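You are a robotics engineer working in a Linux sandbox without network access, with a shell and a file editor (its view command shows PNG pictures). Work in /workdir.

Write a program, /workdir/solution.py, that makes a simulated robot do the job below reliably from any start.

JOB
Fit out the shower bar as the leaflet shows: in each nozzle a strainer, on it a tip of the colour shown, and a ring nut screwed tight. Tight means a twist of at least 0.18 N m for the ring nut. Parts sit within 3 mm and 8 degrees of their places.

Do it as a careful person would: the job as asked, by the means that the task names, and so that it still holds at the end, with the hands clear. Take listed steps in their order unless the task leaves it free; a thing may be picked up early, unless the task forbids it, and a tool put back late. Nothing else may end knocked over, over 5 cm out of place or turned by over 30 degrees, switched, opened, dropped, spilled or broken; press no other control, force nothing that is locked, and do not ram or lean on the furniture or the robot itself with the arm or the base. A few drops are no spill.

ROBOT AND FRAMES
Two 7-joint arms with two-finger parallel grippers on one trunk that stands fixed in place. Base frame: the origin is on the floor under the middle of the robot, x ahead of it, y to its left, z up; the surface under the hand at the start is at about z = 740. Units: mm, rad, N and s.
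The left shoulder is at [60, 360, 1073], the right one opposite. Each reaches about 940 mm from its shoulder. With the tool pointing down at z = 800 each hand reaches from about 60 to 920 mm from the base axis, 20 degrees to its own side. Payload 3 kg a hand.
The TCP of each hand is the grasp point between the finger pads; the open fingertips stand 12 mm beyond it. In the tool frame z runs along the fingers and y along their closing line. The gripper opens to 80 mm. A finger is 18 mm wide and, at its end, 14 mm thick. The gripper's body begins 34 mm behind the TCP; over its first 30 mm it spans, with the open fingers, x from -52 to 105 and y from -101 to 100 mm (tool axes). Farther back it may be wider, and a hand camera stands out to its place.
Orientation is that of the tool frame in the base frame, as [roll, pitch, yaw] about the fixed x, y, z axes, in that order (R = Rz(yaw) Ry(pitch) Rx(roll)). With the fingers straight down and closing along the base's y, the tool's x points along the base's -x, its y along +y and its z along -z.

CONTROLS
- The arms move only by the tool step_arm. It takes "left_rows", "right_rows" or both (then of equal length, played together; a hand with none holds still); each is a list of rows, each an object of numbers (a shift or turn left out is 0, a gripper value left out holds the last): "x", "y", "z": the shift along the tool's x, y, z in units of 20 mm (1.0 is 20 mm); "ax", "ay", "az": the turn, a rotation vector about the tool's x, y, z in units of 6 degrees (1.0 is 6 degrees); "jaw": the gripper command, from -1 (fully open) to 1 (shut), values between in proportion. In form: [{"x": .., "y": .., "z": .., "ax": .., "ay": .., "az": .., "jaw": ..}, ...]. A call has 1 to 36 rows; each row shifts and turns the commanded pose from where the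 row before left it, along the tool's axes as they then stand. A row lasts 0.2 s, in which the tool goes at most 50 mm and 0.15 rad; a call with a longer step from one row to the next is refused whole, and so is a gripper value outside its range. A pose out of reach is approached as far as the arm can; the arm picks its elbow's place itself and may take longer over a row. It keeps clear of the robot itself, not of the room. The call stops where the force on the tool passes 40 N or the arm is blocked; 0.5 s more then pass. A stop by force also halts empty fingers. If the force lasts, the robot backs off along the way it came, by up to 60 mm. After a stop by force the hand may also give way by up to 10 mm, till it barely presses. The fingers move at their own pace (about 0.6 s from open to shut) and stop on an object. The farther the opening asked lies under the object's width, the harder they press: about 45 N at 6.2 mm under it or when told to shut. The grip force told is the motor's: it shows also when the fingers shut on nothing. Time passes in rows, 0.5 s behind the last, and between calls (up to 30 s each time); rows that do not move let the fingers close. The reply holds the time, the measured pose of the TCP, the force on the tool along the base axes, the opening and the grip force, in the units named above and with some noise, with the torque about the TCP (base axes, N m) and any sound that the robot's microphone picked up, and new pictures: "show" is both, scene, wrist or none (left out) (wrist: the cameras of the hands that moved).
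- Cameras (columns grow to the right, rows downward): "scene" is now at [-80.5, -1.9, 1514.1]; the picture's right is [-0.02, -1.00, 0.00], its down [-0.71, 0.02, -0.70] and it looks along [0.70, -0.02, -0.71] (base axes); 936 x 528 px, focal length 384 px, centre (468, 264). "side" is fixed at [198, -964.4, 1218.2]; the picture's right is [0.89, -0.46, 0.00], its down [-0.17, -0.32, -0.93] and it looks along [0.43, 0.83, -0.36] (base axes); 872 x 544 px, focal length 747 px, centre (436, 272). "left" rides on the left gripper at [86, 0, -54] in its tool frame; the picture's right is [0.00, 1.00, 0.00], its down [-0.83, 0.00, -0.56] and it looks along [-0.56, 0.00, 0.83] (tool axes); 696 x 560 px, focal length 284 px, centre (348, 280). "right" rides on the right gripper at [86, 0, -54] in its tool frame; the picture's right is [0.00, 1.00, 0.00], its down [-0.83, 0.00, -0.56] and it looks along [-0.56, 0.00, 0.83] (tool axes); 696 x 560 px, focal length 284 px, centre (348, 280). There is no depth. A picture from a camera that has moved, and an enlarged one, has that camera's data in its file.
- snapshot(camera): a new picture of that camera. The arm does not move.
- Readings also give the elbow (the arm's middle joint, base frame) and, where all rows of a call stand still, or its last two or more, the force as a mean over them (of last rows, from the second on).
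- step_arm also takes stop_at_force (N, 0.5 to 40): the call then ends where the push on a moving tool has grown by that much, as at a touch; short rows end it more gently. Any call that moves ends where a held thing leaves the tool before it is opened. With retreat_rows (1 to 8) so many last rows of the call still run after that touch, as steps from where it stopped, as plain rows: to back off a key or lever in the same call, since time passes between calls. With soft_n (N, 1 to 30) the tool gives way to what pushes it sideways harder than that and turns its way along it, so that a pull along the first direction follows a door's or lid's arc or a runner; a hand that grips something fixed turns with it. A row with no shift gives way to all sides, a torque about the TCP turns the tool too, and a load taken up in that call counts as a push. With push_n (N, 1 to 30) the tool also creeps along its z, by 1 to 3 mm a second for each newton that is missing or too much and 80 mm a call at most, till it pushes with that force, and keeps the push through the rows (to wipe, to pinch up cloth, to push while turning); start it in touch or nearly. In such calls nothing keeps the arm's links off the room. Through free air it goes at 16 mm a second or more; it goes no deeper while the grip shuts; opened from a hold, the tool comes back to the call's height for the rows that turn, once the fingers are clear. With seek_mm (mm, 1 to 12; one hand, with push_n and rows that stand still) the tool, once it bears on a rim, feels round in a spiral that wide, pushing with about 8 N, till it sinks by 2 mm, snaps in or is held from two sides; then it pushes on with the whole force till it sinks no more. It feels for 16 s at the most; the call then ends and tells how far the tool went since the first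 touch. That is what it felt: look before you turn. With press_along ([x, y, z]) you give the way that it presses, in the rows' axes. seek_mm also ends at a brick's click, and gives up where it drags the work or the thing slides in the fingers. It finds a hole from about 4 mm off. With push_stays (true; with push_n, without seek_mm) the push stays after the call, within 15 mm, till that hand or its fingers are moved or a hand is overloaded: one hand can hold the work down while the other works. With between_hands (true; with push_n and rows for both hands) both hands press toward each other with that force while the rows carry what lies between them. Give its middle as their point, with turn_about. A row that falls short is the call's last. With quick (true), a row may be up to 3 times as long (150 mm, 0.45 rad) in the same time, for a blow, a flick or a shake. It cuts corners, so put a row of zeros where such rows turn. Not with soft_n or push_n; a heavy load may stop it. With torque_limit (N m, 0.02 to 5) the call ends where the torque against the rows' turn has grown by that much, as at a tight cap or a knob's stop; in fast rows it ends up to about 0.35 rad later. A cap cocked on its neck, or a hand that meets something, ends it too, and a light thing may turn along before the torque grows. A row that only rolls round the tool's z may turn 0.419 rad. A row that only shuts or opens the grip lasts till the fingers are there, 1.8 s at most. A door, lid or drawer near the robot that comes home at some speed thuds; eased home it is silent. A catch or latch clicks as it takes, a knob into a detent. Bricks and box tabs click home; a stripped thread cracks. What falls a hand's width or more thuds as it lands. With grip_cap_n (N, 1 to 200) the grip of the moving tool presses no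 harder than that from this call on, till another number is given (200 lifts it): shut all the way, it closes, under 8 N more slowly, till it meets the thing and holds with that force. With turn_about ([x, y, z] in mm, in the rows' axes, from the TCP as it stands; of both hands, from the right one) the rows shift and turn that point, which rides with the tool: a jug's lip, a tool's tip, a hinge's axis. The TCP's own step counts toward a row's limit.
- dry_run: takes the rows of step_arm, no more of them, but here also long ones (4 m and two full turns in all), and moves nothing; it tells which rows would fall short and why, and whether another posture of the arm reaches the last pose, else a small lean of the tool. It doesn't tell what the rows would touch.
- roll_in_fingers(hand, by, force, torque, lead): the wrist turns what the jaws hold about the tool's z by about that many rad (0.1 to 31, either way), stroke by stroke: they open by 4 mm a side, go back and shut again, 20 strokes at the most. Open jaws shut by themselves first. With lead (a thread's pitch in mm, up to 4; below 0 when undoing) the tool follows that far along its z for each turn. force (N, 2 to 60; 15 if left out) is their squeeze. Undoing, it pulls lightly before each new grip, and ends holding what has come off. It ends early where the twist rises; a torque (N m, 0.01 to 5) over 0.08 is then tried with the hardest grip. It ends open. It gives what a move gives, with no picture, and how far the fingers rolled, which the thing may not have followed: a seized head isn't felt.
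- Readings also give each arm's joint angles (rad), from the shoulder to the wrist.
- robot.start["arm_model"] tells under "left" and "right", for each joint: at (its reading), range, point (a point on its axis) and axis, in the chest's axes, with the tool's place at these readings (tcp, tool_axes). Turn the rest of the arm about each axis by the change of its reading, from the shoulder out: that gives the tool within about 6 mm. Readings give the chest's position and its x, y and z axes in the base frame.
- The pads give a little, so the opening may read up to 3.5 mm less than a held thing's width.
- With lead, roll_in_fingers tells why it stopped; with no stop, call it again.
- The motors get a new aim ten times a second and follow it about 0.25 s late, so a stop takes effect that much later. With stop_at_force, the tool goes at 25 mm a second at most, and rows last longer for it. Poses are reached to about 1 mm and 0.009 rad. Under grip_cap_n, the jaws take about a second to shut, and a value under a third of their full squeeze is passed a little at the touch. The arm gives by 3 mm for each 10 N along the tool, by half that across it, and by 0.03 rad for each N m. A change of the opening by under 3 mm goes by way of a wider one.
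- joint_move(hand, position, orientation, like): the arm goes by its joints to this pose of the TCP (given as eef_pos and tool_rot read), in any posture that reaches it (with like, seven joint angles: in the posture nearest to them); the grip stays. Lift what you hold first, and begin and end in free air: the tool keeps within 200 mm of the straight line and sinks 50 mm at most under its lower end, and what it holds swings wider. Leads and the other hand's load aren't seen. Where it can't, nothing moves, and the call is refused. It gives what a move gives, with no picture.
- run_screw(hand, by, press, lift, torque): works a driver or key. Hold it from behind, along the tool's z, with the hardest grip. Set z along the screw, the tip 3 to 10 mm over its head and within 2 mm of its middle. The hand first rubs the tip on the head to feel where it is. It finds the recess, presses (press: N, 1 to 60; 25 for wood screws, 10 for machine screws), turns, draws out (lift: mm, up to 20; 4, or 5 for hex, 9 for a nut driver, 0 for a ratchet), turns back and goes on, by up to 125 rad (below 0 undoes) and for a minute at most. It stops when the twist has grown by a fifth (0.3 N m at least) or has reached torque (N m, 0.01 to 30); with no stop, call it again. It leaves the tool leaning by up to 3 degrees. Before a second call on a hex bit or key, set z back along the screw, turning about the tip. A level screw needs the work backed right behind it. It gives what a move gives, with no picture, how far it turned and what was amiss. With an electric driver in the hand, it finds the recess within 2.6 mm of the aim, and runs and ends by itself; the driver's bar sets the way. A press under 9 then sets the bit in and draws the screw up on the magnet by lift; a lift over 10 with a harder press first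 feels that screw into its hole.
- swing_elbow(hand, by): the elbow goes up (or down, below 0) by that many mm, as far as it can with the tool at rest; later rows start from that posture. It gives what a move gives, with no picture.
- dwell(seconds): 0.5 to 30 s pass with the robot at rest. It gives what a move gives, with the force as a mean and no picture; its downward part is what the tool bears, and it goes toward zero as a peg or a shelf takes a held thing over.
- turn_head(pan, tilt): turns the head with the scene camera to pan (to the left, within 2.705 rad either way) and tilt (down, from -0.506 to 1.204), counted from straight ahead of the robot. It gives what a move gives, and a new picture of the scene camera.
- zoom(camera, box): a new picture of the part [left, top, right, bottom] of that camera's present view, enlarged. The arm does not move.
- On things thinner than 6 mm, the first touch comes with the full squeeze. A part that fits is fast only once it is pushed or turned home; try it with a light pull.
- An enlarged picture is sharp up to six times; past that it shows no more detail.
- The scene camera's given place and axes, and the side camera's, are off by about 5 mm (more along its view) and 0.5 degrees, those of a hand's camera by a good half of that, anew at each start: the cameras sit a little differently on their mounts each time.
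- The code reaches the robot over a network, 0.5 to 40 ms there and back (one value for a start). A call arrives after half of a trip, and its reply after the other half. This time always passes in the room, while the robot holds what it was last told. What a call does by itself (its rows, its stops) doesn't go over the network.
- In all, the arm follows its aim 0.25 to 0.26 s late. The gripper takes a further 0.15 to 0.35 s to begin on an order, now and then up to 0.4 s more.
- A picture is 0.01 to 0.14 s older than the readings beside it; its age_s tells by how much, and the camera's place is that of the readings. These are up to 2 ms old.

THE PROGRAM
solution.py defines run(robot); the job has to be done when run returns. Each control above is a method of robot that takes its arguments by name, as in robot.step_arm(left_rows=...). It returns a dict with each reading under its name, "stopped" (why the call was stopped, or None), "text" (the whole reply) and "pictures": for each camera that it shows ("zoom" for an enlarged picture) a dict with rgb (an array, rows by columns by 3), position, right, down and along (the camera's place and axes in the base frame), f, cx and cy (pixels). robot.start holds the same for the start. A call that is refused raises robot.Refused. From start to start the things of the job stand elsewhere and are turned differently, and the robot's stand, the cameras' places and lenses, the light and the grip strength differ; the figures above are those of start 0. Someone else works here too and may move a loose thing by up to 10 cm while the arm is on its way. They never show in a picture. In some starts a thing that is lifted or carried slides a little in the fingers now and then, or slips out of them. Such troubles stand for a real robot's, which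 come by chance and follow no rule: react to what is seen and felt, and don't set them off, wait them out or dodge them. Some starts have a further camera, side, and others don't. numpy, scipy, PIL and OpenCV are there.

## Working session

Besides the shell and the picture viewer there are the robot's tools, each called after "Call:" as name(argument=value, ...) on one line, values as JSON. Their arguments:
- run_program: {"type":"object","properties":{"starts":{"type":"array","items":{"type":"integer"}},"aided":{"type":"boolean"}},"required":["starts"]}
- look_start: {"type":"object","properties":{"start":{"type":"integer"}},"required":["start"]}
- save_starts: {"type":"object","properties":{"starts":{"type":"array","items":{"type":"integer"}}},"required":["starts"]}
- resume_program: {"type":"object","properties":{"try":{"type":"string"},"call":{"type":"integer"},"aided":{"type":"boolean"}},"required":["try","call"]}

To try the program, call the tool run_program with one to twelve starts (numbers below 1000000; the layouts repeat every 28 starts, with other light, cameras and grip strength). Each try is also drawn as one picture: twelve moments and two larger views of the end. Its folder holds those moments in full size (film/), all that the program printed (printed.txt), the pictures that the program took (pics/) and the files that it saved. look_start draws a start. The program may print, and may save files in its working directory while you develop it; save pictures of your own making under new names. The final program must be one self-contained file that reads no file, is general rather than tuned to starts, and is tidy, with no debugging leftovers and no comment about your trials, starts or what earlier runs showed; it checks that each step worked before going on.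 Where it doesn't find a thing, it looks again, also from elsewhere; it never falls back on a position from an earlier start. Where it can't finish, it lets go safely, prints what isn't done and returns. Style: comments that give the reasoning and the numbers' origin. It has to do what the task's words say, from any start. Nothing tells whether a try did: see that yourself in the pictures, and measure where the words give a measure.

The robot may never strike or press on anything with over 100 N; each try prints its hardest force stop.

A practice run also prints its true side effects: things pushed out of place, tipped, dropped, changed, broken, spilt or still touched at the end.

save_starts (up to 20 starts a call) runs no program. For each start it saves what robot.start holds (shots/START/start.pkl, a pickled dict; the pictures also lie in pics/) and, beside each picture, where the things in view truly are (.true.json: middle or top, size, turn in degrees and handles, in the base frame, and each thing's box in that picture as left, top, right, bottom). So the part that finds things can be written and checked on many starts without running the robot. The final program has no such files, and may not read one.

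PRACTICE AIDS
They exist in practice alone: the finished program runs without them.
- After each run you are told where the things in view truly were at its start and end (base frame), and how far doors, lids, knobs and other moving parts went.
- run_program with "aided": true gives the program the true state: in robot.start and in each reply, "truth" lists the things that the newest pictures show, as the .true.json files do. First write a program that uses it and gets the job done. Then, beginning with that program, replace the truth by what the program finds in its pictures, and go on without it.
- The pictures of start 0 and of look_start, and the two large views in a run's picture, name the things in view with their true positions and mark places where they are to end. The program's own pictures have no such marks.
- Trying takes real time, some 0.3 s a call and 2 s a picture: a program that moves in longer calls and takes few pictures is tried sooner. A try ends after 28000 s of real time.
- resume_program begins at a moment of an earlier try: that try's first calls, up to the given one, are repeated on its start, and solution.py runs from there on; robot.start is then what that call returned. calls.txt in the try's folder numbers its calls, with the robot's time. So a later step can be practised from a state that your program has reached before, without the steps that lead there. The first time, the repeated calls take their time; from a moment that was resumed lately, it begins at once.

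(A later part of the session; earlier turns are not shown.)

```bash
cd /workdir && cat src/65_nut.py src/70_job.py
```

```text
# ---------------------------------------------------------------------------------------------
# Turning a nut
# ---------------------------------------------------------------------------------------------

THREAD_PITCH = 2.0
# N m. Twists are read to about 0.1 while the pads bear on the nut's ribs, so the third highest
# reading counts, and the aim is well over the 0.18 that the job asks for.
TWIST_FELT, TWIST_AIM, TWIST_LIMIT, UNDO_LIMIT = 0.15, 0.33, 0.65, 1.0
# A nut meets its seat two whole turns after it was put on, so its ribs then stand as they did at
# first. From there the twist grows by about 0.02 N m a degree. A nut that bears a twist without
# having gone this far past its seat has merely snagged on the tip's flange.
PAST_SEAT = (12 * DEG, 27 * DEG)


class NutTurner:
    """One hand at one nut. It turns in strokes about the vertical, the first from `start`."""

    def __init__(self, job, index):
        plan = job.planner.strokes(index)
        if plan is None:
            raise GiveUp(f'no hand can turn nut {index + 1}')
        self.arm, self.start, self.stroke = plan
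        self.job, self.index, self.nut = job, index, job.bench.stacks[index][2]
        self.home = Part('black', job.bench.nozzle(index).foot + NUT_TIGHT * UP, UP)

    def is_down(self):
        return self.nut.foot[2] < self.home.foot[2] + 1.5

    def round_nut(self, yaw):
        return Pose(self.start.tcp + (self.nut.foot[2] - self.home.foot[2]) * UP, yaw, self.start.lean)

    def height_after(self, angle):
        """Of the nut's foot, turned anticlockwise by that angle from where it is."""
        return np.clip(self.nut.foot[2] + THREAD_PITCH * angle / (2 * math.pi), self.home.foot[2], NOZZLE_Z + SEAT[NUT])

    def go(self, pose, **options):
        self.job.crew.check(self.arm, pose, self.arm.follow([pose], 6, **options))

    def lower_hand(self):
        self.go(self.round_nut(self.start.yaw), stop_at_force=8)

    def grip_at(self, pose, squeeze):
        self.go(pose)
        self.arm.settle(pose)
        self.arm.grip(0, squeeze)

    def take_hold(self, yaw, squeeze):
        self.grip_at(self.round_nut(yaw), squeeze)
        if not 30 < self.arm.opening < 40:
            raise Trouble(f'the fingers do not find nut {self.index + 1}')

    def look(self):
        """From over the nut: note its height, and return the angle of its ribs."""
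        self.job.reach(self.arm, self.start.shifted(35 * UP), self.start, opening=SCREW_OPENING)
        view = self.arm.look(self.nut.middle, 32)
        seen, support = fit_part([view], self.nut, (0.5, 0.5, 3, 0.03, 0.03, 0), 6)
        seen = seen if support > SEEN else self.nut
        self.nut.foot[2] = seen.foot[2]
        return rib_angle(view, seen)

    def turn_nut(self, yaw, angle, squeeze, torque):
        """One stroke that follows the thread. Returns whether the torque ended it."""
        self.take_hold(yaw, squeeze)
        stop = self.arm.twist(angle, sink=self.nut.foot[2] - self.height_after(angle), torque_limit=torque)
        self.nut.foot[2] = self.height_after(self.arm.pose.yaw - yaw)
        self.arm.grip(SCREW_OPENING)
        return 'torque' in (stop or '')

    def tighten(self):
        """Turn on in steps of 2 degrees, and return whether the nut has borne the twist. The pads
        creep between two ribs, so there is room to meet two of those."""
        arm, onward = self.arm, min(70 * DEG, self.stroke)
        self.take_hold(max(arm.pose.yaw, self.start.yaw - self.stroke + onward), 35)
        twists, borne = [0.0, 0.0], False
        for count in range(round(onward / (2 * DEG))):
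            stop = arm.twist(-2 * DEG, pace=0.012)
            twists = sorted(twists + [arm.moment[2]])
            borne = twists[-3] > TWIST_AIM or twists[-1] > TWIST_LIMIT
            runs_free = count > 10 and twists[-1] < TWIST_FELT
            if stop or borne or runs_free:
                break
        arm.grip(SCREW_OPENING)
        return borne

    def run_down(self):
        """Running free the nut takes about 0.02 N m. At 15 N the pads slip at about 0.3 N m, so
        meeting the seat at speed does no harm. Two turns should do; three and a half may.
        Returns whether the nut has borne the twist."""
        self.lower_hand()
        borne = any(self.turn_nut(self.start.yaw, -self.stroke, 15, 0.14) and self.tighten()
                    for _ in range(math.ceil(7 * math.pi / self.stroke))) or self.tighten()
        self.arm.slide(40 * UP, 10)
        return borne

    def clear_snag(self):
        """Ease the nut and turn the tip a little, holding it by what stands out of the nut."""
        back = min(50 * DEG, self.stroke)
        self.lower_hand()
        self.turn_nut(self.start.yaw - back, back, 35, UNDO_LIMIT)
        rise = NUT.height - GRIP_STANDING[NUT] + 2 + fingertips(self.start.lean)
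        self.grip_at(self.round_nut(self.start.yaw).shifted(rise * UP), 10)
        self.arm.twist(-12 * DEG, pace=0.04)
        self.arm.grip(SCREW_OPENING)

    def undo(self):
        """Two and a half turns free the nut, so that it can be lifted off."""
        self.lower_hand()
        for _ in range(math.ceil(5 * math.pi / self.stroke)):
            self.turn_nut(self.start.yaw - self.stroke, self.stroke, 35, UNDO_LIMIT)
        self.arm.slide(40 * UP, 10)


# ---------------------------------------------------------------------------------------------
# The job
# ---------------------------------------------------------------------------------------------

# The leaflet's steps 2 to 6: which parts go on which nozzles, and as which layer.
LEAFLET = [('green', (0, 1, 2, 3, 4), 0), ('red', (0, 4), 1), ('yellow', (1, 3), 1), ('blue', (2,), 1),
           ('black', (0, 1, 2, 3, 4), 2)]
NAME = {'green': 'strainer', 'red': 'red tip', 'yellow': 'yellow tip', 'blue': 'blue tip', 'black': 'ring nut'}
EXAMINED = 0.2                           # mm of doubt left after a close look from two sides
SQUEEZE = 20                             # N: firm, and the pads do not yet tip a part over their edge
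# Stopped no higher than this over its seat, a part is past the edge of what it goes into or onto.
ENTERED = {STRAINER: 14.0, TIP: 3.2, NUT: 2.6}
PUSH = 8.0                               # N: enough for a chamfer to draw the hand a mm aside


class Job:

    def __init__(self, robot):
        self.robot = robot
        self.crew = Crew(robot)
        self.bench = self.crew.bench
        self.planner = Planner(self.crew)
        self.first_ribs = {}             # for each nut on a nozzle, how it stood before it was turned
        self.tight = {}                  # for each nut that is screwed down, whether it is tight
        self.held = self.carrier = None  # the part in the fingers (tool frame), and the arm that has it
        self.last_at = np.array([600.0, 0.0, BENCH_Z])       # where to look first for a missing part

    # --- what is left to do ---

    def open_nozzles(self, colour):
        return [i for c, nozzles, layer in LEAFLET if c == colour
                for i in nozzles if len(self.bench.stacks[i]) <= layer]

    def missing(self):
        return [colour for colour in SHAPE
                if sum(p.colour == colour for p in self.bench.loose) < len(self.open_nozzles(colour))]

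    def left_to_do(self):
        return ([f'no {NAME[colour]} on nozzle {i + 1}' for colour in SHAPE for i in self.open_nozzles(colour)]
                + [f'nut {i + 1} is not tight' for i, stack in enumerate(self.bench.stacks)
                   if len(stack) == 3 and not self.tight.get(i)])

    def run(self):
        try:
            self.crew.get_bearings()
            # Fifteen parts and five nuts to turn make 20 steps; the rest is for mishaps.
            for _ in range(90):
                if len(self.tight) == 5:
                    break
                try:
                    self.step()
                except Trouble as trouble:
                    print(trouble)
                    self.free_hands()
        except Exception as reason:      # whatever ends the work, the hands are freed and taken away
            print('Stopping:', reason)
        self.stand_back()
        print('Not done (nozzles from the right): ' + ', '.join(self.left_to_do()) if self.left_to_do()
              else 'The shower bar is fitted out.')

    def step(self):
        for index, stack in enumerate(self.bench.stacks):
            if len(stack) == 3 and index not in self.tight:
                return self.screw(index)
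        if self.missing():
            self.search()
        awkward = [part for part in self.bench.loose if self.is_awkward(part)]
        for part in awkward:             # every mm counts there
            if part.doubt > 1:
                return self.examine(part)
        move = self.next_move(awkward)
        if self.fetch(move):
            self.put_down() if move.nozzle is None else self.fit(move)

    def is_awkward(self, part):
        """Has it fallen, or will no plain grip do for it once the nozzles are filled?"""
        fitted = [Block(self.bench.nozzle(i).foot, 0, (0, 0), NOZZLE_Z + height, radius)
                  for i in range(5) for height, radius in ((31, 9), (21, 19))]          # tips and nuts
        return part.tilt > STANDING or not self.planner.can_pick(part, self.bench.fixed_blocks() + fitted)

    def next_move(self, awkward):
        # Awkward parts are brought into the open first, while the bar is still low.
        for part in awkward:
            move = self.planner.relay(part)
            if move.arm:
                return move
        # Like parts go to the nozzles in their order from right to left, which spares hand-overs.
        colour = next(colour for colour, _, _ in LEAFLET if self.open_nozzles(colour))
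        nozzles = self.open_nozzles(colour)
        parts = sorted((p for p in self.bench.loose if p.colour == colour), key=lambda p: p.doubt)[:len(nozzles)]
        parts.sort(key=lambda p: p.foot[1])
        moves = [self.planner.direct(part, index) for part, index in zip(parts, nozzles)]
        best = min(moves, key=lambda move: move.cost + 0.5 * self.crew.is_parked(move.arm))
        if best.cost > 8:
            # Going by way of the bench helps only a part that is not yet standing free.
            best = min([best] + [self.planner.relay(p) for p in parts if p not in awkward and not self.stands_free(p)],
                       key=lambda move: move.cost)
        if best.arm:
            return best
        # Perhaps a neighbour is in the way.
        for part in self.bench.loose:
            if any(0 < length(part.middle - other.middle) < 70 for other in parts):
                move = self.planner.relay(part)
                if move.arm:
                    return move
        raise GiveUp(f'no hand can get at a {NAME[colour]}')

    def stands_free(self, part):
        blocks = self.bench.blocks([part])
        return part.tilt < STANDING and all(
            self.planner.pick(arm, part, 0.0, blocks)[0] < 1 and self.planner.pick(arm, part, -21 * DEG, blocks)[0] < 4
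            for arm in self.crew.arms)

    # --- finding parts ---

    def search(self):
        """Look over the bench, from near the last trouble outwards, till no part is missing:
        first facing the bar, then along it from either side."""
        self.bench.ghosts.clear()
        points = [self.bench.bar.point(x, y) for x in (-330, -170, -10) for y in (-450, -150, 150, 450)]
        points = [at_height(self.last_at, BENCH_Z)] + sorted(points, key=lambda point: length(point - self.last_at))
        for turned in (0, 80, -80):
            for point in points:
                arm = self.crew.nearest_arm(point)
                if self.crew.hover(arm, point, 260, turned * DEG):
                    self.bench.update(arm.look())
                if not self.missing():
                    return
        raise GiveUp('nowhere to be seen: ' + ', '.join(NAME[colour] for colour in self.missing()))

    def examine(self, part):
        """Look closely from two sides at a part that is not as expected, and note how it lies."""
        arm = self.crew.nearest_arm(part.foot)
        for sides in ((-45, 45), (-100, 0), (0, 100)):
            views, patches = [], []
            for turned in sides:
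                self.crew.hover(arm, part.core, 100, turned * DEG, -7 * DEG)
                view = arm.look(part.core, 48)
                scale, expected = view.camera.scale(part.core), view.camera.project(part.core)
                found = [(length(pixels_of(patch).mean(0) - expected) / scale, patch)
                         for patch in view.patches(part.colour, self.bench.blind(view, part.colour))
                         if patch.sum() > (0.8 * part.shape.radius * scale) ** 2]
                views.append(view)
                patches += [min(found, key=lambda entry: entry[0])[1]] if found else []
            fits = [fit_part(views, part, (3, 3, 3, 0.1, 0.1, 0.1), 5)]
            fits += [any_pose(views, patches, part.colour)] if len(patches) == 2 else []
            seen, support = max(fits, key=lambda fit: fit[1])
            if support > SEEN - 0.03 and self.bench.has_room(seen.middle):
                part.take_pose(seen)
                part.doubt = EXAMINED
                self.bench.loose = [p for p in self.bench.loose
                                    if p.colour != part.colour or length(p.core - part.core) > 14]
                if not self.accept(part):
                    self.bench.loose.append(part)
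                return
            if not patches:
                break
        self.bench.loose.remove(part)
        self.bench.ghosts.append(part)

    def accept(self, part):
        """Count the part as fitted if it sits where one like it belongs, however it got there.
        The limits are a little inside the 3 mm and 8 degrees that the job allows."""
        index = self.bench.nozzle_under(part)
        if index is None or (part.colour, len(self.bench.stacks[index])) not in [
                (colour, layer) for colour, nozzles, layer in LEAFLET if index in nozzles]:
            return False
        seat = self.bench.nozzle(index).foot + SEAT[part.shape] * UP
        if length(part.foot - seat) > 2.8 or part.tilt > 6 * DEG:
            return False
        self.bench.stacks[index].append(Part(part.colour, at_height(part.foot, seat[2]), UP))
        return True

    # --- handling parts ---

    def fetch(self, move):
        """Pick the part up. Returns False if it is not as the plan took it to be."""
        arm, part, skin = move.arm, move.part, hand_skin(move.opening)
        self.last_at, planned = part.foot, part.copy()

        def follow_part():
            """The planned grip, shifted to where the part is now, if it can still be had."""
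            pose = move.pick.shifted((part.middle - planned.middle) * LEVEL)
            gap, was = (clearance(p, skin, self.bench.blocks([part])) for p in (pose, move.pick))
            free = gap > min(SAFE_GAP, was) - 1 and arm.spare_reach(pose) > 0.5
            return pose if free and part.axis @ planned.axis > 0.98 else None

        # Someone may have moved it, or set another part beside it: a wide look from above first.
        self.reach(arm, self.crew.lifted(move.pick, skin), move.pick, opening=move.opening)
        self.bench.update(arm.look())
        if part not in self.bench.loose or not follow_part():
            return False
        self.reach(arm, follow_part().shifted(40 * UP), move.pick, straight=True)
        view = arm.look(part.middle, 32)
        seen, support = fit_part([view], part, (4, 4, 0.15, 0.005, 0.005, 0.2), 6)
        if part.shape is NUT and part.tilt < STANDING:       # upside down, it has the same outline
            flipped = Part(part.colour, seen.foot + NUT.height * seen.axis, -seen.axis)
            support *= support > fit_part([view], flipped, (1, 1, 0.15, 0, 0, 0), 2)[1]
        # From this pose the bar may hide the part; then what was seen from elsewhere has to do.
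        if part.doubt > EXAMINED or (support > SEEN and length(seen.middle - part.middle) > 1.5):
            if support < SEEN:
                self.examine(part)
                return False
            part.take_pose(seen)
        pick = follow_part()
        if not pick:
            return False

        self.reach(arm, pick.shifted(30 * UP), move.pick, straight=True)
        arm.settle(pick.shifted(30 * UP))
        # After a touch near the end of the way, the pads may still have enough of the part.
        if not arm.slide(-30 * UP, 4, stop_at_force=5):
            arm.settle(pick)
        if purchase(part, arm.pose) > 1:
            arm.grip(0, SQUEEZE)

        def leave_it(reason):
            part.doubt = 5.0
            self.planner.failed.append((arm, pick))
            arm.grip(move.opening)
            return Trouble(f'the {NAME[part.colour]} {reason}')

        if not 10 < arm.opening < opening_for(part, pick.yaw, 1.3):
            raise leave_it('is not between the fingers')
        # While the part still rests on the bench its height is known, so one picture tells just
        # how it sits in the fingers.
        view = arm.look(part.middle, 32)
        seen, support = fit_part([view], part, (1.5, 1.5, 0.15, 0.02, 0.02, 0.15), 3)
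        way_out = self.bench.way_out(part)
        if (way_out.any() and arm.slide(way_out + UP, 2, stop_at_force=12)) or arm.slide(20 * UP, 5, stop_at_force=12):
            raise leave_it('does not come up')
        self.held, self.carrier = in_hand(seen if support > SEEN else part, view.hand_tcp, view.hand_axes), arm
        self.bench.loose.remove(part)
        return True

    def reach(self, arm, pose, plan, straight=False, **options):
        """Go to a pose of a plan. A plan is given up after one knock, or two poses not reached."""
        try:
            self.crew.check(arm, pose, arm.follow([pose], 25)) if straight else self.crew.travel(arm, pose, **options)
        except Trouble:
            stop = arm.reply['stopped']
            self.planner.failed += [(arm, plan)] * (2 if is_knock(stop) else 0 if stop else 1)
            raise

    def carry(self, pose, plan):
        skin = np.concatenate([hand_skin(round(self.carrier.opening)), self.held.hoops(self.held.shape.section, 12)])
        self.reach(self.carrier, pose, plan, skin=skin)

    def check_grip(self, view):
        """Bring the held part's pose up to date. If it slips, it sinks or pivots between the pads.
        Returns False if the picture does not show it about where it was."""
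        hand = turn(self.carrier.pose.yaw * UP)
        seen, support = fit_part([view], held_at(self.held, view.hand_tcp, view.hand_axes),
                                 (0.3, 0.3, 2.5, 0.01, 0.06, 0), 6, hand, view.hand_tcp - 5 * UP)
        if support > SEEN:
            self.held = in_hand(seen, view.hand_tcp, view.hand_axes)
        return support > SEEN

    def let_go(self):
        """Open and rise straight off the part. Returns it as it was left."""
        arm = self.carrier
        part = held_at(self.held, arm.tcp, arm.axes)
        self.held = None
        arm.grip(arm.opening + 14)
        arm.slide(40 * UP, 10)
        return part

    def put_down(self):
        """Stand the held part on a free spot, or lay it there."""
        arm = self.carrier
        for final in (False, True):      # planned anew after a look at how it hangs now
            spots = self.planner.free_spots(arm.tcp) if not final else [spot]
            put = self.planner.set_down(arm, self.held, arm.pose, spots, self.bench.blocks())[1]
            if put is None:
                raise GiveUp('no room to put a part down')
            spot = at_height(put.carry(self.held.middle), BENCH_Z)
            if not final or abs(put.yaw - arm.pose.yaw) + abs(put.lean - arm.pose.lean) > 8 * DEG:
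                self.carry(put.shifted(25 * UP), put)
            if not final:
                self.check_grip(arm.look(held_at(self.held, arm.tcp, arm.axes).middle, 32))
        self.reach(arm, put.shifted(25 * UP), put, straight=True)
        arm.settle(put.shifted(25 * UP))
        if not arm.slide(-18 * UP, 3, stop_at_force=4):
            arm.slide(-8 * UP, 1, stop_at_force=2.5)
        part = self.let_go()
        if part.tilt < RIGHTS_ITSELF[part.shape] + 5 * DEG:
            part = Part(part.colour, at_height(part.foot, BENCH_Z), UP)
        part.doubt = 5.0
        self.last_at = part.foot
        self.bench.loose.append(part)

    def fit(self, move):
        """Put the held part on its nozzle, and see that it sits."""
        arm, index, shape = move.arm, move.nozzle, move.part.shape
        nozzle, stack = self.bench.nozzle(index), self.bench.stacks[index]
        below = stack[-1] if stack else nozzle
        mouth = below.foot[2] + below.shape.height           # where the part's foot first can touch
        seat = NOZZLE_Z + SEAT[shape]

        def over(point, z):
            """The pose that holds the part upright with its foot there."""
            pose = Pose(np.zeros(3), move.put.yaw, righting_lean(self.held))
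            return pose.shifted(at_height(point, z) - pose.carry(self.held.foot))

        self.carry(over(below.foot, mouth + 30), move.put)
        # The arm strays by about as much as a tip has play, so a second go at the same aim often
        # does it; then the aim is varied, most of all along the line of sight.
        for ahead, aside in ((0, 0), (0, 0), (1, 0), (-1, 0), (0, 0.8), (0, -0.8), (2, 0), (-2, 0)):
            view = arm.look(at_height(below.foot, mouth + 22), 44)
            if not self.check_grip(view) or abs(righting_lean(self.held) - move.put.lean) > 8 * DEG:
                raise Trouble(f'the {NAME[move.part.colour]} is no longer in the fingers as it was')
            seen, support = fit_part([view], below, (1, 1, 0.1, 0.01, 0.01, 0), 3, above=showing(below))
            if support < SEEN - 0.05 and stack:
                self.bench.loose.append(stack.pop())
                raise Trouble(f'the {NAME[below.colour]} on nozzle {index + 1} is out of its place')
            target = seen.foot + seen.axis * seen.shape.height if support > SEEN - 0.05 else below.foot
            if shape is NUT:             # it has to pass over both, and can push the tip along
                target = (target + nozzle.foot) / 2
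            # Held part and target come from one picture; only their difference is used.
            target = target + arm.tcp - view.hand_tcp + turn(move.put.yaw * UP) @ [ahead, aside, 0]
            self.reach(arm, over(target, mouth + 3), move.put, straight=True)
            arm.settle(over(target, mouth + 3))
            depth = arm.tcp[2] - over(target, seat + RELEASE[shape]).tcp[2]
            stop = arm.slide(-depth * UP, 1, stop_at_force=PUSH)
            if arm.opening < 10:
                raise Trouble(f'the {NAME[move.part.colour]} has dropped')
            if not stop or arm.tcp[2] < over(target, seat + ENTERED[shape]).tcp[2]:
                break
            self.reach(arm, over(target, mouth + 30), move.put, straight=True)
        else:
            raise Trouble(f'the {NAME[move.part.colour]} does not go onto nozzle {index + 1}')

        self.let_go()
        part = Part(move.part.colour, at_height(target, seat), UP)
        self.last_at = part.foot
        view = arm.look(part.middle, 32)
        seen, support = fit_part([view], part, (0.7, 0.7, 0.7, 0.03, 0.03, 0), 5, above=showing(part))
        if not (support > SEEN and self.accept(seen)):
            self.bench.loose.append(part)
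            self.examine(part)

    def screw(self, index):
        """Run the nut down with a light grip, tighten it with a firm one, and see that it is home."""
        stack, turner = self.bench.stacks[index], NutTurner(self, index)
        first_ribs = self.first_ribs.setdefault(index, turner.look())
        for attempt in range(5):
            if attempt:
                turner.clear_snag()
            borne = turner.run_down()
            past = (first_ribs - turner.look()) % (30 * DEG)
            is_tight = borne and PAST_SEAT[0] < past < PAST_SEAT[1]
            if is_tight or not turner.is_down():
                break
        del self.first_ribs[index]
        if not turner.is_down():         # cocked, or never caught by the thread: to be put on anew
            turner.undo()
            self.bench.loose.append(stack.pop())
            raise Trouble(f'nut {index + 1} did not screw home')
        stack[2], self.tight[index] = turner.home, is_tight

    # --- when something has gone wrong ---

    def free_hands(self):
        """Put down what is still held, and give what has fallen time to come to rest."""
        for _ in range(3):
            if self.held:
                self.carrier.note(self.robot.dwell(seconds=1.5))
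                if self.carrier.opening < 10:
                    self.held, self.last_at = None, self.carrier.tcp
                    self.robot.dwell(seconds=2.0)
            if not self.held:
                break
            try:
                self.put_down()
            except Trouble as trouble:
                print(trouble)
        if self.held:
            raise GiveUp('a part cannot be put down')
        for arm in self.crew.arms:
            if arm.opening < 40 and arm.reply[arm.side + '_grip_force'] > 3:
                arm.grip(arm.opening + 14)

    def lower_held(self):
        """The last resort: lower what is still held onto whatever is below, and let go at the touch."""
        if self.held:
            self.carrier.slide((BENCH_Z - self.carrier.tcp[2]) * UP, 5, stop_at_force=3)
            self.let_go()

    def stand_back(self):
        for action in (self.free_hands, self.lower_held, *(partial(self.crew.park, arm) for arm in self.crew.arms)):
            try:
                action()
            except (Trouble, GiveUp, self.robot.Refused) as reason:
                print('While standing back:', reason)


def showing(part):
    """From what height a fitted part shows: a strainer's basket is down in the nozzle."""
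    return 20.0 if part.shape is STRAINER else -1.0


def run(robot):
    Job(robot).run()
```

```bash
cd /workdir && cat src/20_vision.py; cat exp/dev.py exp/drop.py
```

```text
# ---------------------------------------------------------------------------------------------
# Pictures
# ---------------------------------------------------------------------------------------------

SEEN = 0.3                               # edge support: right poses give 0.4 and more, wrong ones under 0.2


class Camera:
    """A pinhole camera. Pixel (0, 0) spans 0..1, so its middle is at 0.5."""

    def __init__(self, origin, axes, f, centre):
        self.origin, self.axes, self.f, self.centre = origin, axes, f, centre

    def remounted(self, mount):
        """The camera shifted (mm) and turned (rad) in its own axes."""
        return Camera(self.origin + self.axes @ mount[:3], self.axes @ turn(mount[3:]), self.f, self.centre)

    def depth(self, points):
        return (points - self.origin) @ self.axes[:, 2]

    def scale(self, point):
        """Pixels to the mm at that point."""
        return self.f / max(self.depth(point), 1.0)

    def project(self, points):
        d = (points - self.origin) @ self.axes
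        return self.centre + self.f * d[..., :2] / np.maximum(d[..., 2:], 1.0)

    def ray(self, pixel):
        d = self.axes @ np.append((pixel - self.centre) / self.f, 1.0)
        return d / length(d)

    def on_level(self, pixel, z):
        d = self.ray(pixel)
        return self.origin + d * (z - self.origin[2]) / min(d[2], -1e-3)


def sample(image, pixels):
    at = [pixels[..., 1] - 0.5, pixels[..., 0] - 0.5]
    return np.stack([map_coordinates(layer, at, order=1) for layer in cv2.split(image)], -1)


def pixels_of(mask):
    return np.argwhere(mask)[:, ::-1] + 0.5


def tint_of(rgb):
    log = np.log(cv2.GaussianBlur(rgb.astype(np.float32), (0, 0), 0.8) + 8)
    return np.dstack([log[..., 0] - log[..., 1], log[..., 2] - log[..., 1], log[..., 1]])


class View:
    """A picture with its camera.

    Colours are judged as log(R/G), log(B/G) and log G less the same for the bench's wood, which
    takes out colour cast and exposure. `hidden` marks where the hand is in the way.
    """

    def __init__(self, rgb, camera, wood):
        self.rgb, self.camera = rgb, camera
        self.size = np.array(rgb.shape[1::-1])
        self.tint = tint_of(rgb) - wood
        self.hidden = self.cover([])
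        self.hand_tcp = self.hand_axes = None
        self._edges = None

    def shows(self, points, margin=2):
        pixels = self.camera.project(points)
        return ((pixels >= margin) & (pixels < self.size - margin)).all(-1) & (self.camera.depth(points) > 5)

    def cover(self, lumps):
        """The pixels covered by convex lumps, each given by points on it."""
        mask = np.zeros(self.rgb.shape[:2], np.uint8)
        for points in lumps:
            pixels = self.camera.project(points[self.camera.depth(points) > 3]) - 0.5
            if len(pixels) > 2:
                hull = cv2.convexHull(np.round(np.clip(pixels, -2e4, 2e4) * 8).astype(np.int32))
                cv2.fillConvexPoly(mask, hull, 1, shift=3)
        return mask > 0

    def outline(self, part):
        return self.cover([part.hoops(lump) for lump in part.shape.lumps])

    def mask(self, colour):
        """The limits lie about halfway between the wood and each colour."""
        red, blue, light = cv2.split(self.tint)
        if colour == 'green':
            return (red < -0.4) & (blue < 0.25)
        if colour == 'red':
            return red > 0.45
        if colour == 'blue':
            return (red < -0.3) & (blue > 0.55)
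        if colour == 'yellow':
            return (blue < -0.4) & (abs(red) < 0.35)
        if colour == 'black':
            return (light - 2 * blue < -1.15) & (light < -0.35) & (abs(red + 0.1) < 0.3) & (blue < 0.55)
        return (blue > 0.16) & (light > -0.2) & (abs(red + 0.15) < 0.25)     # pale paper or plastic

    def patches(self, colour, blind):
        """The connected patches of a colour, each made convex: a nut's top often looks grey."""
        mask = (self.mask(colour) & ~blind).astype(np.uint8)
        if colour == 'black':            # thin dark seams and rims are not nuts
            mask = cv2.morphologyEx(mask, cv2.MORPH_OPEN, np.ones((3, 3), np.uint8))
        for contour in cv2.findContours(mask, cv2.RETR_EXTERNAL, cv2.CHAIN_APPROX_SIMPLE)[0]:
            if cv2.contourArea(contour) > 20:
                yield cv2.fillConvexPoly(np.zeros_like(mask), cv2.convexHull(contour), 1) > 0

    def edges(self, scale):
        """Gradient products xx, xy, yy: sharp, and levelled off and widened for a coarse search."""
        if self._edges is None:
            sigma = max(0.8, 0.12 * scale)
            image = cv2.GaussianBlur(self.rgb.astype(np.float32), (0, 0), sigma)
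            light = cv2.GaussianBlur(image, (0, 0), 4 * sigma) + 10
            # Scaled so that a step by a given share of the light reads as about that share.
            gy, gx = (g * 2.5 * sigma / light for g in np.gradient(image, axis=(0, 1)))
            sharp = np.dstack([(gx * gx).sum(-1), (gx * gy).sum(-1), (gy * gy).sum(-1)])
            self._edges = sharp, cv2.GaussianBlur(levelled(sharp), (0, 0), 0.25 * scale)
        return self._edges


def levelled(products):
    """Keeps the glints on the pipe from outvoting the faint edges of a dark part."""
    return products / (products[..., :1] + products[..., 2:] + 0.12 ** 2)


def tangents_and_normals(pixels, next_pixels):
    along = next_pixels - pixels
    along /= np.linalg.norm(along, axis=1, keepdims=True) + 1e-9
    return along, along[:, ::-1] * [1, -1]


def across(products, normals):
    """Squared gradient along the normals."""
    x, y = normals[..., 0], normals[..., 1]
    return products[..., 0] * x * x + 2 * products[..., 1] * x * y + products[..., 2] * y * y


@dataclass
class Marks:
    """Where the edges of a part were found in one view."""
    points: np.ndarray                   # on the part as it was supposed to lie
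    normals: np.ndarray
    pixels: np.ndarray
    weights: np.ndarray
    scale: float
    support: float                       # near 0 on bare wood, 0.4 to 0.9 on the part

    def misfit(self, camera, points):
        """Distances across the edges. A stray edge counts less from 0.15 mm on, and as errors
        along one edge hang together, the whole view weighs like 16 points good to 0.15 mm."""
        mm = ((camera.project(points) - self.pixels) * self.normals).sum(1) / self.scale
        share = self.weights / (self.weights.sum() + 1e-6)
        return np.sign(mm) * np.sqrt(np.log1p((mm / 0.15) ** 2) * 16 * share)


def find_marks(view, part, span, roam=0.0, above=-1.0):
    """Slide the part's edges over the picture by up to `roam` mm to where they agree best with
    it, then look for the strongest edge within `span` mm across each."""
    frame = frame_along(part.axis)
    points, tangents = part.shape.edges((view.camera.origin - part.foot) @ frame, above)
    points, tangents = part.foot + points @ frame.T, tangents @ frame.T
    scale = view.camera.scale(part.middle)
    pixels = view.camera.project(points)
    along, normals = tangents_and_normals(pixels, view.camera.project(points + 0.1 * tangents))
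    sharp, wide = view.edges(scale)

    ticks = np.arange(-roam, roam + 0.01, 0.4) * scale
    shifts = np.stack(np.meshgrid(ticks, ticks), -1).reshape(-1, 1, 2)
    cells = np.clip(pixels + shifts, 0, view.size - 1).astype(int)
    products = wide[cells[..., 1], cells[..., 0]]
    votes = (across(products, normals) - across(products, along)).sum(1) / max(len(points), 1)
    pixels = pixels + shifts[votes.argmax()]

    steps = np.linspace(-span, span, 25)
    trail = pixels[:, None] + normals[:, None] * (steps * scale)[:, None]
    strength = np.sqrt(np.maximum(across(sample(sharp, trail), normals[:, None]), 0))
    peak, rows = strength.argmax(1), np.arange(len(points))
    weights = np.minimum(strength[rows, peak], 0.3) * (peak > 0) * (peak < len(steps) - 1)
    return Marks(points, normals, trail[rows, peak], weights, scale, float(votes.max()))


def fit_part(views, guess, slack, roam, frame=np.eye(3), pivot=None, above=-1.0):
    """The pose that puts the part's edges on those in the views, and how well they support it.

    slack holds how far the guess may be off: three shifts (mm) and three turns (rad, about the
    pivot) in the axes of the frame. Edges lower on the part than `above` are taken as hidden.
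    """
    pivot = guess.middle if pivot is None else pivot
    slack = np.asarray(slack, float)

    def motion(q):
        return frame @ (q * slack)[:3], turn(frame @ (q * slack)[3:])

    def misfit(q):
        shift, rotation = motion(q)
        return np.concatenate([q] + [m.misfit(view.camera, pivot + shift + arms @ rotation.T)
                                     for view, m, arms in seen])

    q = np.zeros(6)
    for span, reach in ((0.9, roam), (0.7, 0.0), (0.45, 0.0)):
        shift, rotation = motion(q)
        marks = [find_marks(view, guess.moved(shift, rotation, pivot), span, reach, above) for view in views]
        seen = [(view, m, (m.points - pivot - shift) @ rotation) for view, m in zip(views, marks)]
        q = least_squares(misfit, q, max_nfev=25).x
    part = guess.moved(*motion(q), pivot)
    return part, float(np.mean([find_marks(view, part, 0.3, 0.0, above).support for view in views]))


def rib_angle(view, nut):
    """How an upright nut is turned, to about a degree, as far as its twelve like ribs tell that.
    Their wavy outline is tried at each angle, along the near side of the foot and round the top."""
    products = levelled(view.edges(view.camera.scale(nut.middle))[0])
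    x, y, _ = view.camera.origin - nut.foot
    around = math.atan2(y, x) + np.append(np.arange(-70, 70, 2), np.arange(-140, 140, 2)) * DEG
    heights = np.repeat([0.7, 23.6], [70, 140])

    def outline(at, angle):
        r = 17.7 + 0.63 * np.cos(12 * (at - angle))
        return view.camera.project(nut.foot + np.stack([r * np.cos(at), r * np.sin(at), heights], 1))

    def support(angle):
        pixels = outline(around, angle)
        along, normals = tangents_and_normals(pixels, outline(around + 0.002, angle))
        found = sample(products, pixels)
        return (across(found, normals) - across(found, along)).sum()

    return max(np.arange(30) * DEG, key=support)


COMPASS = np.array([heading(a)[:2] for a in np.arange(24) * 15 * DEG])


def extent(pixels):
    """How far a convex outline reaches in each of 24 directions."""
    return (pixels @ COMPASS.T).max(0)


def outline_misfit(view, patch_extent, part):
    """By how many mm the part, posed so, would stand out from its patch, in each direction."""
    pixels = view.camera.project(part.hoops(sum(part.shape.lumps, [])))
    return (extent(pixels) - patch_extent) / view.camera.scale(part.core)


def any_pose(views, patches, colour):
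    """The pose of a part that may lie any way, from its patches in two views.

    The outline gives a few likely poses, each as good as its twin turned end for end. The edges
    sharpen them and tell the twins apart, and so does the bench, which no part can sink into.
    """
    # The point nearest to both rays through the patches' middles.
    aside = [np.eye(3) - np.outer(ray, ray)
             for ray in (view.camera.ray(pixels_of(patch).mean(0)) for view, patch in zip(views, patches))]
    core = np.linalg.solve(sum(aside), sum(a @ view.camera.origin for a, view in zip(aside, views)))
    extents = [extent(pixels_of(patch)) for patch in patches]

    def posed(q, axis):
        part = Part(colour, core + q[:3], turn(frame_along(axis)[:, :2] @ q[3:] / 15) @ axis)
        return part.moved(part.foot - part.core)

    def misfit(q, axis):
        return np.concatenate([outline_misfit(view, e, posed(q, axis)) for view, e in zip(views, extents)])

    likely = []
    for axis in [UP, -UP] + [heading(a) for a in np.arange(8) * 45 * DEG]:
        fit = least_squares(misfit, np.zeros(5), args=(axis,), loss='cauchy', f_scale=0.6, max_nfev=25)
        part = posed(fit.x, axis)
        for twin in (part, Part(colour, 2 * part.core - part.foot, -part.axis)):
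            if all(twin.axis @ other.axis < math.cos(6 * DEG) for other in likely):
                likely.append(twin)
    fits = [fit_part(views, part, (2, 2, 2, 0.1, 0.1, 0.1), 2.4) for part in likely]
    return max(((part, support * (part.lowest > BENCH_Z - 4)) for part, support in fits), key=lambda fit: fit[1])


# ======== development harness (not part of the solution) ========
import builtins, sys, time, traceback, pickle
np.set_printoptions(precision=2, suppress=True, linewidth=220)
_LOG = open('log.txt', 'w'); _S = dict(t=0.0, n=0, truth=None, depth=0, job=None, calls=0)
def log(*a):
    builtins.print('%6.1f' % _S['t'], ' ' * _S['depth'], *a, file=_LOG, flush=True)
def print(*a):
    log('PRINT', *a); builtins.print('%.0f' % _S['t'], *[str(x)[:110] for x in a])
def _p(p): return 'None' if p is None else '%s y%.0f l%.0f' % (p.tcp.round(1), p.yaw / DEG, p.lean / DEG)
def _part(p): return '%s %s t%.1f' % (p.colour, p.foot.round(1), p.tilt / DEG)
def _desc(a):
    if isinstance(a, Move): return 'Move(%.1f %s %s pick %s op %s put %s noz %s)' % (a.cost, a.arm and a.arm.side, _part(a.part), _p(a.pick), a.opening, _p(a.put), a.nozzle)
    if isinstance(a, Part): return _part(a)
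    if isinstance(a, Pose): return _p(a)
    if isinstance(a, Arm): return a.side
    return str(a)[:40]
def _trace(cls, name):
    f = getattr(cls, name)
    def g(self, *a, **k):
        log(name, *[_desc(x) for x in a]); _S['depth'] += 1
        try: return f(self, *a, **k)
        finally: _S['depth'] -= 1
    setattr(cls, name, g)
for _n in ('search', 'examine', 'fetch', 'put_down', 'screw', 'free_hands', 'let_go', 'stand_back'): _trace(Job, _n)
def _tb(cls, name):
    f = getattr(cls, name)
    def g(*a):
        try: return f(*a)
        except (Trouble, GiveUp): raise
        except Exception: log(traceback.format_exc()); raise
    setattr(cls, name, g)
_tb(Job, 'step'); _tb(Crew, 'get_bearings')
_fit = Job.fit
def _fit2(self, move):
    log('fit'); _S['depth'] += 1
    try: return _fit(self, move)
    finally: _S['depth'] -= 1
Job.fit = _fit2
_note = Arm.note
def _note2(self, reply):
    _note(self, reply); _S['t'] = max(_S['t'], reply['t']); _S['truth'] = reply.get('truth', _S['truth'])
Arm.note = _note2
_play = Arm.play
def _play2(self, frames, opening=None, **k):
    r = _play(self, frames, opening, **k)
    extra = [l[:100] for l in self.reply['text'].split('\n') if any(w in l for w in ('sound', 'heard', 'thud', 'click', 'crack'))]
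    if r or extra or 'torque_limit' in k or k.get('stop_at_force', 9) in (2.5, 4.0, 8.0) or opening == 0:
        log('play', len(frames), k, _p(self.pose), 'err', (self.tcp - frames[-1][0]).round(1), 'w', self.opening, 'g', self.reply[self.side + '_grip_force'], 'F', self.force, 'M', self.moment, (r or '')[:85], *extra)
    return r
Arm.play = _play2
_route = Crew.route
def _route2(s, arm, goal, **k):
    try: return _route(s, arm, goal, **k)
    finally:
        e = np.array(arm.reply[arm.side + '_elbow']) - arm.shoulder; w = arm.tcp - 207 * arm.axes[:, 2]
        log('route', arm.side[0], _p(goal), 'err', (arm.tcp - goal.tcp).round(1), 'q', np.array(arm.reply[arm.side + '_joint angles']).round(1), 'elb %.0f' % (e @ heading(arm.azimuth(w) + math.pi / 2)), 'wall %.0f' % (arm.wall_y - arm.reply[arm.side + '_elbow'][1]))
Crew.route = _route2
_re = Arm.raise_elbow
def _re2(a):
    r, t, p = a.reply, a.reply['t'], a.tcp; out = _re(a)
    if a.side == 'left' and a.wall_y - r['left_elbow'][1] < 150: log('NEAR route l wall %.0f' % (a.wall_y - r['left_elbow'][1]))
    if a.reply is not r: log('swing', a.side, '%.1fs' % (a.reply['t'] - t), np.array(r[a.side + '_elbow']), np.array(a.reply[a.side + '_elbow']), 'tcp', (a.tcp - p).round(1), a.reply['stopped'])
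    return out
Arm.raise_elbow = _re2
_ut = Arm.untwist
def _ut2(a):
    r = a.reply; _ut(a)
    log('untwist', a.side, '%.1fs' % (a.reply['t'] - r['t']), np.array(r[a.side + '_joint angles']), np.array(a.reply[a.side + '_joint angles']), np.array(a.reply[a.side + '_eef_pos']) - r[a.side + '_eef_pos'], a.reply['stopped'])
Arm.untwist = _ut2
def _nut(a):
    near = [x for x in a.reply.get('truth') or [] if x['name'] == 'ring nut' and length(x['centre'] - a.tcp) < 40]
    return '%.0f' % near[0]['yaw'] if near else '?'
_tw = Arm.twist
def _tw2(a, angle, **k):
    r = _tw(a, angle, **k)
    if k.get('pace') == 0.012: _S.setdefault('tw', []).append('%s:%.2f' % (_nut(a), a.moment[2]))
    return r
Arm.twist = _tw2
_gr = Arm.grip
def _gr2(a, *x):
    if _S.get('tw'): log('TWISTS', 'g', a.reply[a.side + '_grip_force'], *_S.pop('tw'))
    n0 = _nut(a); _gr(a, *x)
    if n0 != '?' and a.tcp[2] > 815: log('NUTYAW', x, n0, '>', _nut(a), 'hand %.0f' % (a.pose.yaw / DEG))
Arm.grip = _gr2
_cal = Crew.calibrate
def _cal2(s, arm):
    _cal(s, arm); log('cal', arm.side, arm.mount[:3], arm.mount[3:] / DEG, 'off', arm.offset, 'bias', arm.bias)
Crew.calibrate = _cal2
_gb = Crew.get_bearings
def _gb2(s):
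    _gb(s); log('bar', s.bench.bar, 'leaflet', s.bench.leaflet, 'holder', s.bench.holder)
Crew.get_bearings = _gb2
_upd = Bench.update
def _upd2(s, view):
    old = list(s.loose); _upd(s, view)
    new, gone = [p for p in s.loose if p not in old], [p for p in old if p not in s.loose]
    if new or gone: log('update +', *['%s%s/%.0f' % (p.colour, p.foot[:2].round(), p.doubt) for p in new], '-', *['%s%s' % (p.colour, p.foot[:2].round()) for p in gone])
Bench.update = _upd2
_fp = fit_part
_VIEWS = []
def fit_part(views, guess, slack, roam, frame=np.eye(3), pivot=None, above=-1.0):
    part, support = _fp(views, guess, slack, roam, frame, pivot, above)
    who = sys._getframe(1).f_code.co_name
    if who in ('calibrate', '<genexpr>') : return part, support
    _S['n'] += 1; t = ''
    if _S['truth']:
        near = [x for x in _S['truth'] if x['name'] == {STRAINER: 'nozzle strainer', TIP: 'nozzle tip', NUT: 'ring nut'}.get(part.shape)]
        if near:
            x = min(near, key=lambda x: length(x['centre'] - part.middle)); t = 'truth %s t%s' % ((x['centre'] - part.middle).round(1), x['tilt'])
    log('#%d' % _S['n'], who, _part(part), 'd', (part.foot - guess.foot), 's %.2f' % support, t)
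    v = views[0]; img = np.clip(v.rgb[..., ::-1] * 1.3, 0, 255).astype(np.uint8).copy()
    for uv in v.camera.project(find_marks(v, part, .3, 0, above).points):
        cv2.circle(img, tuple(np.round((uv - .5) * 8).astype(int).tolist()), 9, (255, 0, 255), -1, cv2.LINE_AA, 3)
    cv2.putText(img, '#%d %s %.2f' % (_S['n'], who, support), (8, 28), 0, .9, (255, 255, 255), 2)
    cv2.imwrite('f%03d.jpg' % _S['n'], img, [1, 80])
    _VIEWS.append(dict(n=_S['n'], who=who, guess=(guess.colour, guess.foot, guess.axis), fit=(part.foot, part.axis), support=support, slack=slack, roam=roam, frame=frame, pivot=pivot, above=above,
                       cams=[(v.camera.origin, v.camera.axes, v.camera.f, v.camera.centre) for v in views], hand=(v.hand_tcp, v.hand_axes)))
    return part, support
_ra = rib_angle
def rib_angle(view, nut):
    a = _ra(view, nut)
    near = [x['yaw'] for x in _S['truth'] or [] if x['name'] == 'ring nut' and length(x['centre'] - nut.middle) < 20]
    log('RIBS %.0f' % (a / DEG), 'true', *near, 'err', *[(a / DEG - y + 15) % 30 - 15 for y in near], 'z %.1f' % nut.foot[2]); return a
_ap = any_pose
def any_pose(views, patches, colour):
    part, support = _ap(views, patches, colour); log('any_pose', _part(part), part.axis, 's %.2f' % support); return part, support
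def run(robot):
    t0 = time.time()
    try:
        job = _S['job'] = Job(robot)
        for hook in HOOKS: hook(job)
        job.run()
    except Exception:
        log(traceback.format_exc()); raise
    finally:
        pickle.dump(_VIEWS, open('fits.pkl', 'wb')); log('real', round(time.time() - t0), 'cpu', round(time.process_time()))
HOOKS = []


# deliberate drops, to practise the recovery
def _drop_hook(job):
    seed = int(abs(job.robot.start['left_eef_pos'][0]) * 10) + DROP_SEED
    rng = np.random.default_rng(seed)
    todo = {sh: set(rng.choice(5, n, replace=False).tolist()) for sh, n in ((STRAINER, 1), (TIP, 1), (NUT, 1))}
    count = {STRAINER: -1, TIP: -1, NUT: -1}
    fit, step = job.fit, job.robot.step_arm
    armed = []
    def fit2(move):
        count[move.part.shape] += 1
        if count[move.part.shape] in todo[move.part.shape]: armed.append(move.arm.side)
        return fit(move)
    job.fit = fit2
    class Proxy:
        def __getattr__(self, name): return getattr(job.robot, name)
        def step_arm(self, **k):
            rows = k.get(armed[0] + '_rows') if armed else None
            if rows and len(rows) > 5:
                armed.pop()
                i = int(rng.integers(0, len(rows) - 4))
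                rows[i]['jaw'] = -0.3
                rows += [dict() for _ in range(4)][:36 - len(rows)]
                rows[min(i + 5, len(rows) - 1)]['jaw'] = 1
                log('DROP at row', i, 'of', len(rows))
            return step(**k)
    for arm in job.crew.arms: arm.robot = Proxy()
DROP_SEED = 7
HOOKS.append(_drop_hook)
```

```bash
cd /workdir && ls; ls tries | tail -30; cat tools/nuts.py; cat tools/ribs.py; cat tools/ed.py
```

```text
exp
lib0.py
old
pics
runs
shots
solution.py
src
start0
tmp
tools
import sys,re
for d in sys.argv[1:]:
    out=[];cur=None
    for l in open(d+'/log.txt'):
        m=re.search(r'screw (\d)',l)
        if m: cur=[m.group(1),None,[]]; out.append(cur)
        m=re.search(r'RIBS (\S+) true ?(\S*) err',l)
        if m and cur:
            a=float(m.group(2)) if m.group(2) else None
            if cur[1] is None: cur[1]=(a,float(m.group(1)))
            else: cur[2].append('%s/%.0f'%('?' if a is None or cur[1][0] is None else '%.0f'%((cur[1][0]-a+180)%360-180),(cur[1][1]-float(m.group(1)))%30))
    print(d,*['%s:%s'%(c[0],','.join(c[2])) for c in out])
"""ribs.py RUN x ymid pic... : rib angles of the nut in view"""
exec(open('/workdir/tools/lib.py').read())
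def rib_curve(view, nut):
    products = levelled(view.edges(view.camera.scale(nut.middle))[0])
    x, y, _ = view.camera.origin - nut.foot
    around = math.atan2(y, x) + np.append(np.arange(-70, 70, 2), np.arange(-140, 140, 2)) * DEG
    heights = np.repeat([0.7, 23.6], [70, 140])
    def outline(at, angle):
        r = 17.7 + 0.63 * np.cos(12 * (at - angle))
        return view.camera.project(nut.foot + np.stack([r * np.cos(at), r * np.sin(at), heights], 1))
    def support(angle):
        pixels = outline(around, angle)
        along, normals = tangents_and_normals(pixels, outline(around + 0.002, angle))
        found = sample(products, pixels)
        return (across(found, normals) - across(found, along)).sum()
    return np.array([support(a) for a in np.arange(30) * DEG])
def nut_in(path, x, ymid):
    p = load_pic(path); v = View(p['rgb'], cam_of(p), np.zeros(3))
    spot = v.camera.on_level(v.size / 2, 812)
    i = round((spot[1] - ymid) / 70)
    nut = Part('black', np.array([x, ymid + 70 * i, 800.]), UP)
    seen, s = fit_part([v], nut, (5, 5, 3, .02, .02, 0), 8)
    seen, s = fit_part([v], seen, (1, 1, 2, .02, .02, 0), 2)
    return v, i + 3, seen, s
if __name__ == '__main__':
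    run, x, ymid = sys.argv[1], float(sys.argv[2]), float(sys.argv[3]); ims = []; first = {}
    for n in sys.argv[4:]:
        v, i, seen, s = nut_in(f'{run}/pics/{n}_zoom.png', x, ymid)
        c = rib_curve(v, seen); a = c.argmax(); first.setdefault(i, a)
        print(n, 'nut', i, seen.foot, 's %.2f' % s, 'ribs', a, 'past', (first[i] - a) % 30, 'contrast %.0f %.0f' % (c.max(), c.min()))
        ims.append(np.clip(v.rgb[..., ::-1] * 1.6, 0, 255).astype(np.uint8))
    mont(ims, 6, 'tmp/v.jpg', 300)

def sub(f, a, b, n=1):
    s=open(f).read()
    assert s.count(a)>=1, (f,a)
    assert n!=1 or s.count(a)==1, (f,a,s.count(a))
    open(f,'w').write(s.replace(a,b))
def between(f, a, b, new):
    s=open(f).read(); i=s.index(a); j=s.index(b,i) if b else len(s)
    open(f,'w').write(s[:i]+new+s[j:])ls: cannot access 'tries': No such file or directory
```

```bash
cd /workdir && ls -t runs | head -40 | tr '\n' ' '; echo; for d in $(ls -t runs | head -60); do if [ -f runs/$d/log.txt ] && grep -q TWISTS runs/$d/log.txt; then echo $d; fi; done | head -30 | tr '\n' ' '
```

```text
038_start14 037_start14 036_start14 035_start16 035_start19 035_start17 035_start15 035_start20 035_start18 035_start14 034_start120 033_start120 032_start120 031_start87 031_start151 031_start120 031_start58 029_start35 029_start40 029_start32 029_start65 029_start69 029_start13 029_start30 029_start62 028_start69 027_start69 026_start40 026_start69 026_start62 026_start10 026_start1 026_start39 026_start30 026_start35 025_start1 024_start28 023_start28 022_start28 021_start28 
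029_start35 029_start40 029_start32 029_start65 029_start69 029_start13 029_start30 029_start62 026_start40 026_start69 026_start62 026_start10 026_start1 026_start39 026_start30 020_start28 020_start57 020_start1 020_start29 019_start62 019_start58 019_start33 019_start1 
```

```bash
cd /workdir && for d in 029_start30 029_start62 029_start69; do echo == $d; grep -E "TWISTS|RIBS|screw " runs/$d/log.txt | cut -c1-420; done
```

```text
== 029_start30
 683.4  screw 0
 691.6   RIBS 25 true 175.0 err 0.0 z 802.7
 758.3   TWISTS g 21.5 169:0.14 167:0.21 165:0.18 163:0.29 161:0.41 159:0.41 158:0.57
 768.7   RIBS 7 true 158.0 err -1.0 z 798.8
 801.5  screw 2
 809.3   RIBS 13 true -107.0 err 0.0 z 803.1
 880.7   TWISTS g 22.2 -113:0.14 -115:0.12 -117:0.27 -119:0.29 -120:0.24 -122:0.31 -124:0.51 -125:0.40 -125:0.49
 891.9   RIBS 22 true -126.0 err -2.0 z 798.7
 927.3  screw 1
 935.8   RIBS 29 true -151.0 err 0.0 z 802.5
1009.1   TWISTS g 20.7 -153:0.09 -155:0.05 -157:0.12 -159:0.16 -160:0.16 -160:0.17 -160:0.08 -160:0.06 -161:0.11 -163:0.24 -164:0.30 -166:0.30 -167:0.41 -169:0.45 -170:0.46
1019.7   RIBS 10 true -170.0 err 0.0 z 798.8
1141.1  screw 4
1146.1   RIBS 28 true 27.0 err 1.0 z 803.2
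1217.1   TWISTS g 21.9 22:0.10 20:0.20 18:0.01 16:0.17 14:0.34 12:0.41 11:0.38
1228.7   RIBS 11 true 11.0 err 0.0 z 798.5
1273.9  screw 3
1285.6   RIBS 2 true -58.0 err 0.0 z 802.5
1352.5   TWISTS g 21.9 -69:0.24 -71:0.30 -72:0.31 -74:0.38 -75:0.39 -75:0.42
1363.0   RIBS 15 true -76.0 err 1.0 z 798.7
== 029_start62
 587.4  screw 4
 592.8   RIBS 8 true -142.0 err 0.0 z 802.9
 658.5   TWISTS g 28.8 -151:0.17 -153:0.21 -155:0.19 -156:0.38 -158:0.27 -160:0.57 -162:0.35
 669.4   RIBS 18 true -162.0 err 0.0 z 798.8
 735.7  screw 2
 744.2   RIBS 13 true -137.0 err 0.0 z 802.9
 817.9   TWISTS g 27.5 -141:0.05 -143:0.10 -145:0.14 -146:0.21 -147:0.15 -148:0.10 -148:0.27 -150:0.24 -151:0.27 -153:0.33 -154:0.39 -156:0.54 -157:0.56
 828.1   RIBS 23 true -157.0 err 0.0 z 799.1
 861.0  screw 0
 868.8   RIBS 20 true -41.0 err 1.0 z 802.7
 932.2   TWISTS g 28.6 -52:0.08 -54:0.33 -56:0.23 -58:0.57 -60:0.46 -61:0.47
 942.2   RIBS 29 true -61.0 err 0.0 z 799.1
 979.7  screw 1
 987.5   RIBS 12 true 13.0 err -1.0 z 803.5
1056.8   TWISTS g 28.7 6:0.11 4:0.22 2:0.20 1:0.30 -1:0.28 -3:0.39 -5:0.32 -6:0.42 -8:0.61
1068.2   RIBS 21 true -8.0 err -1.0 z 799.1
1105.3  screw 3
1115.6   RIBS 29 true 179.0 err 0.0 z 802.9
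1181.9   TWISTS g 28.7 172:0.17 170:0.14 168:0.14 166:0.26 165:0.19 163:0.36 161:0.38 159:0.42
1193.0   RIBS 9 true 159.0 err 0.0 z 798.9
== 029_start69
 663.5  screw 0
 671.3   RIBS 2 true -89.0 err 1.0 z 802.7
 735.0   TWISTS g 32.1 -97:0.14 -99:0.20 -101:0.19 -103:0.28 -105:0.51 -106:0.46 -108:0.41
 746.1   RIBS 14 true -108.0 err 2.0 z 798.9
 779.1  screw 1
 786.7   RIBS 11 true -19.0 err 0.0 z 803.1
 854.1   TWISTS g 31.8 -25:0.19 -27:0.16 -29:0.22 -31:0.32 -33:0.35 -35:0.21 -36:0.37 -36:0.46
 864.4   RIBS 24 true -37.0 err 1.0 z 799.4
 897.8  screw 4
 905.4   RIBS 28 true 87.0 err 1.0 z 802.6
 967.2   TWISTS g 32.0 78:0.22 76:0.25 75:0.34 73:0.21 71:0.46 69:0.42
 977.4   RIBS 9 true 69.0 err 0.0 z 799.0
1012.1  screw 3
1019.8   RIBS 15 true 75.0 err 0.0 z 802.5
1090.2   TWISTS g 32.0 65:0.22 63:0.34 61:0.30 59:0.16 58:0.56 56:0.24 54:0.55
1101.2   RIBS 24 true 54.0 err 0.0 z 798.2
1314.5  screw 2
1322.6   RIBS 26 true -124.0 err 0.0 z 802.7
1392.5   TWISTS g 30.5 -124:0.05 -126:0.06 -127:0.01 -128:0.11 -129:-0.01 -131:0.13 -133:0.21 -134:0.29 -136:0.32 -138:0.39 -139:0.47 -141:0.22 -143:0.51
1404.2   RIBS 6 true -143.0 err -1.0 z 799.1
```

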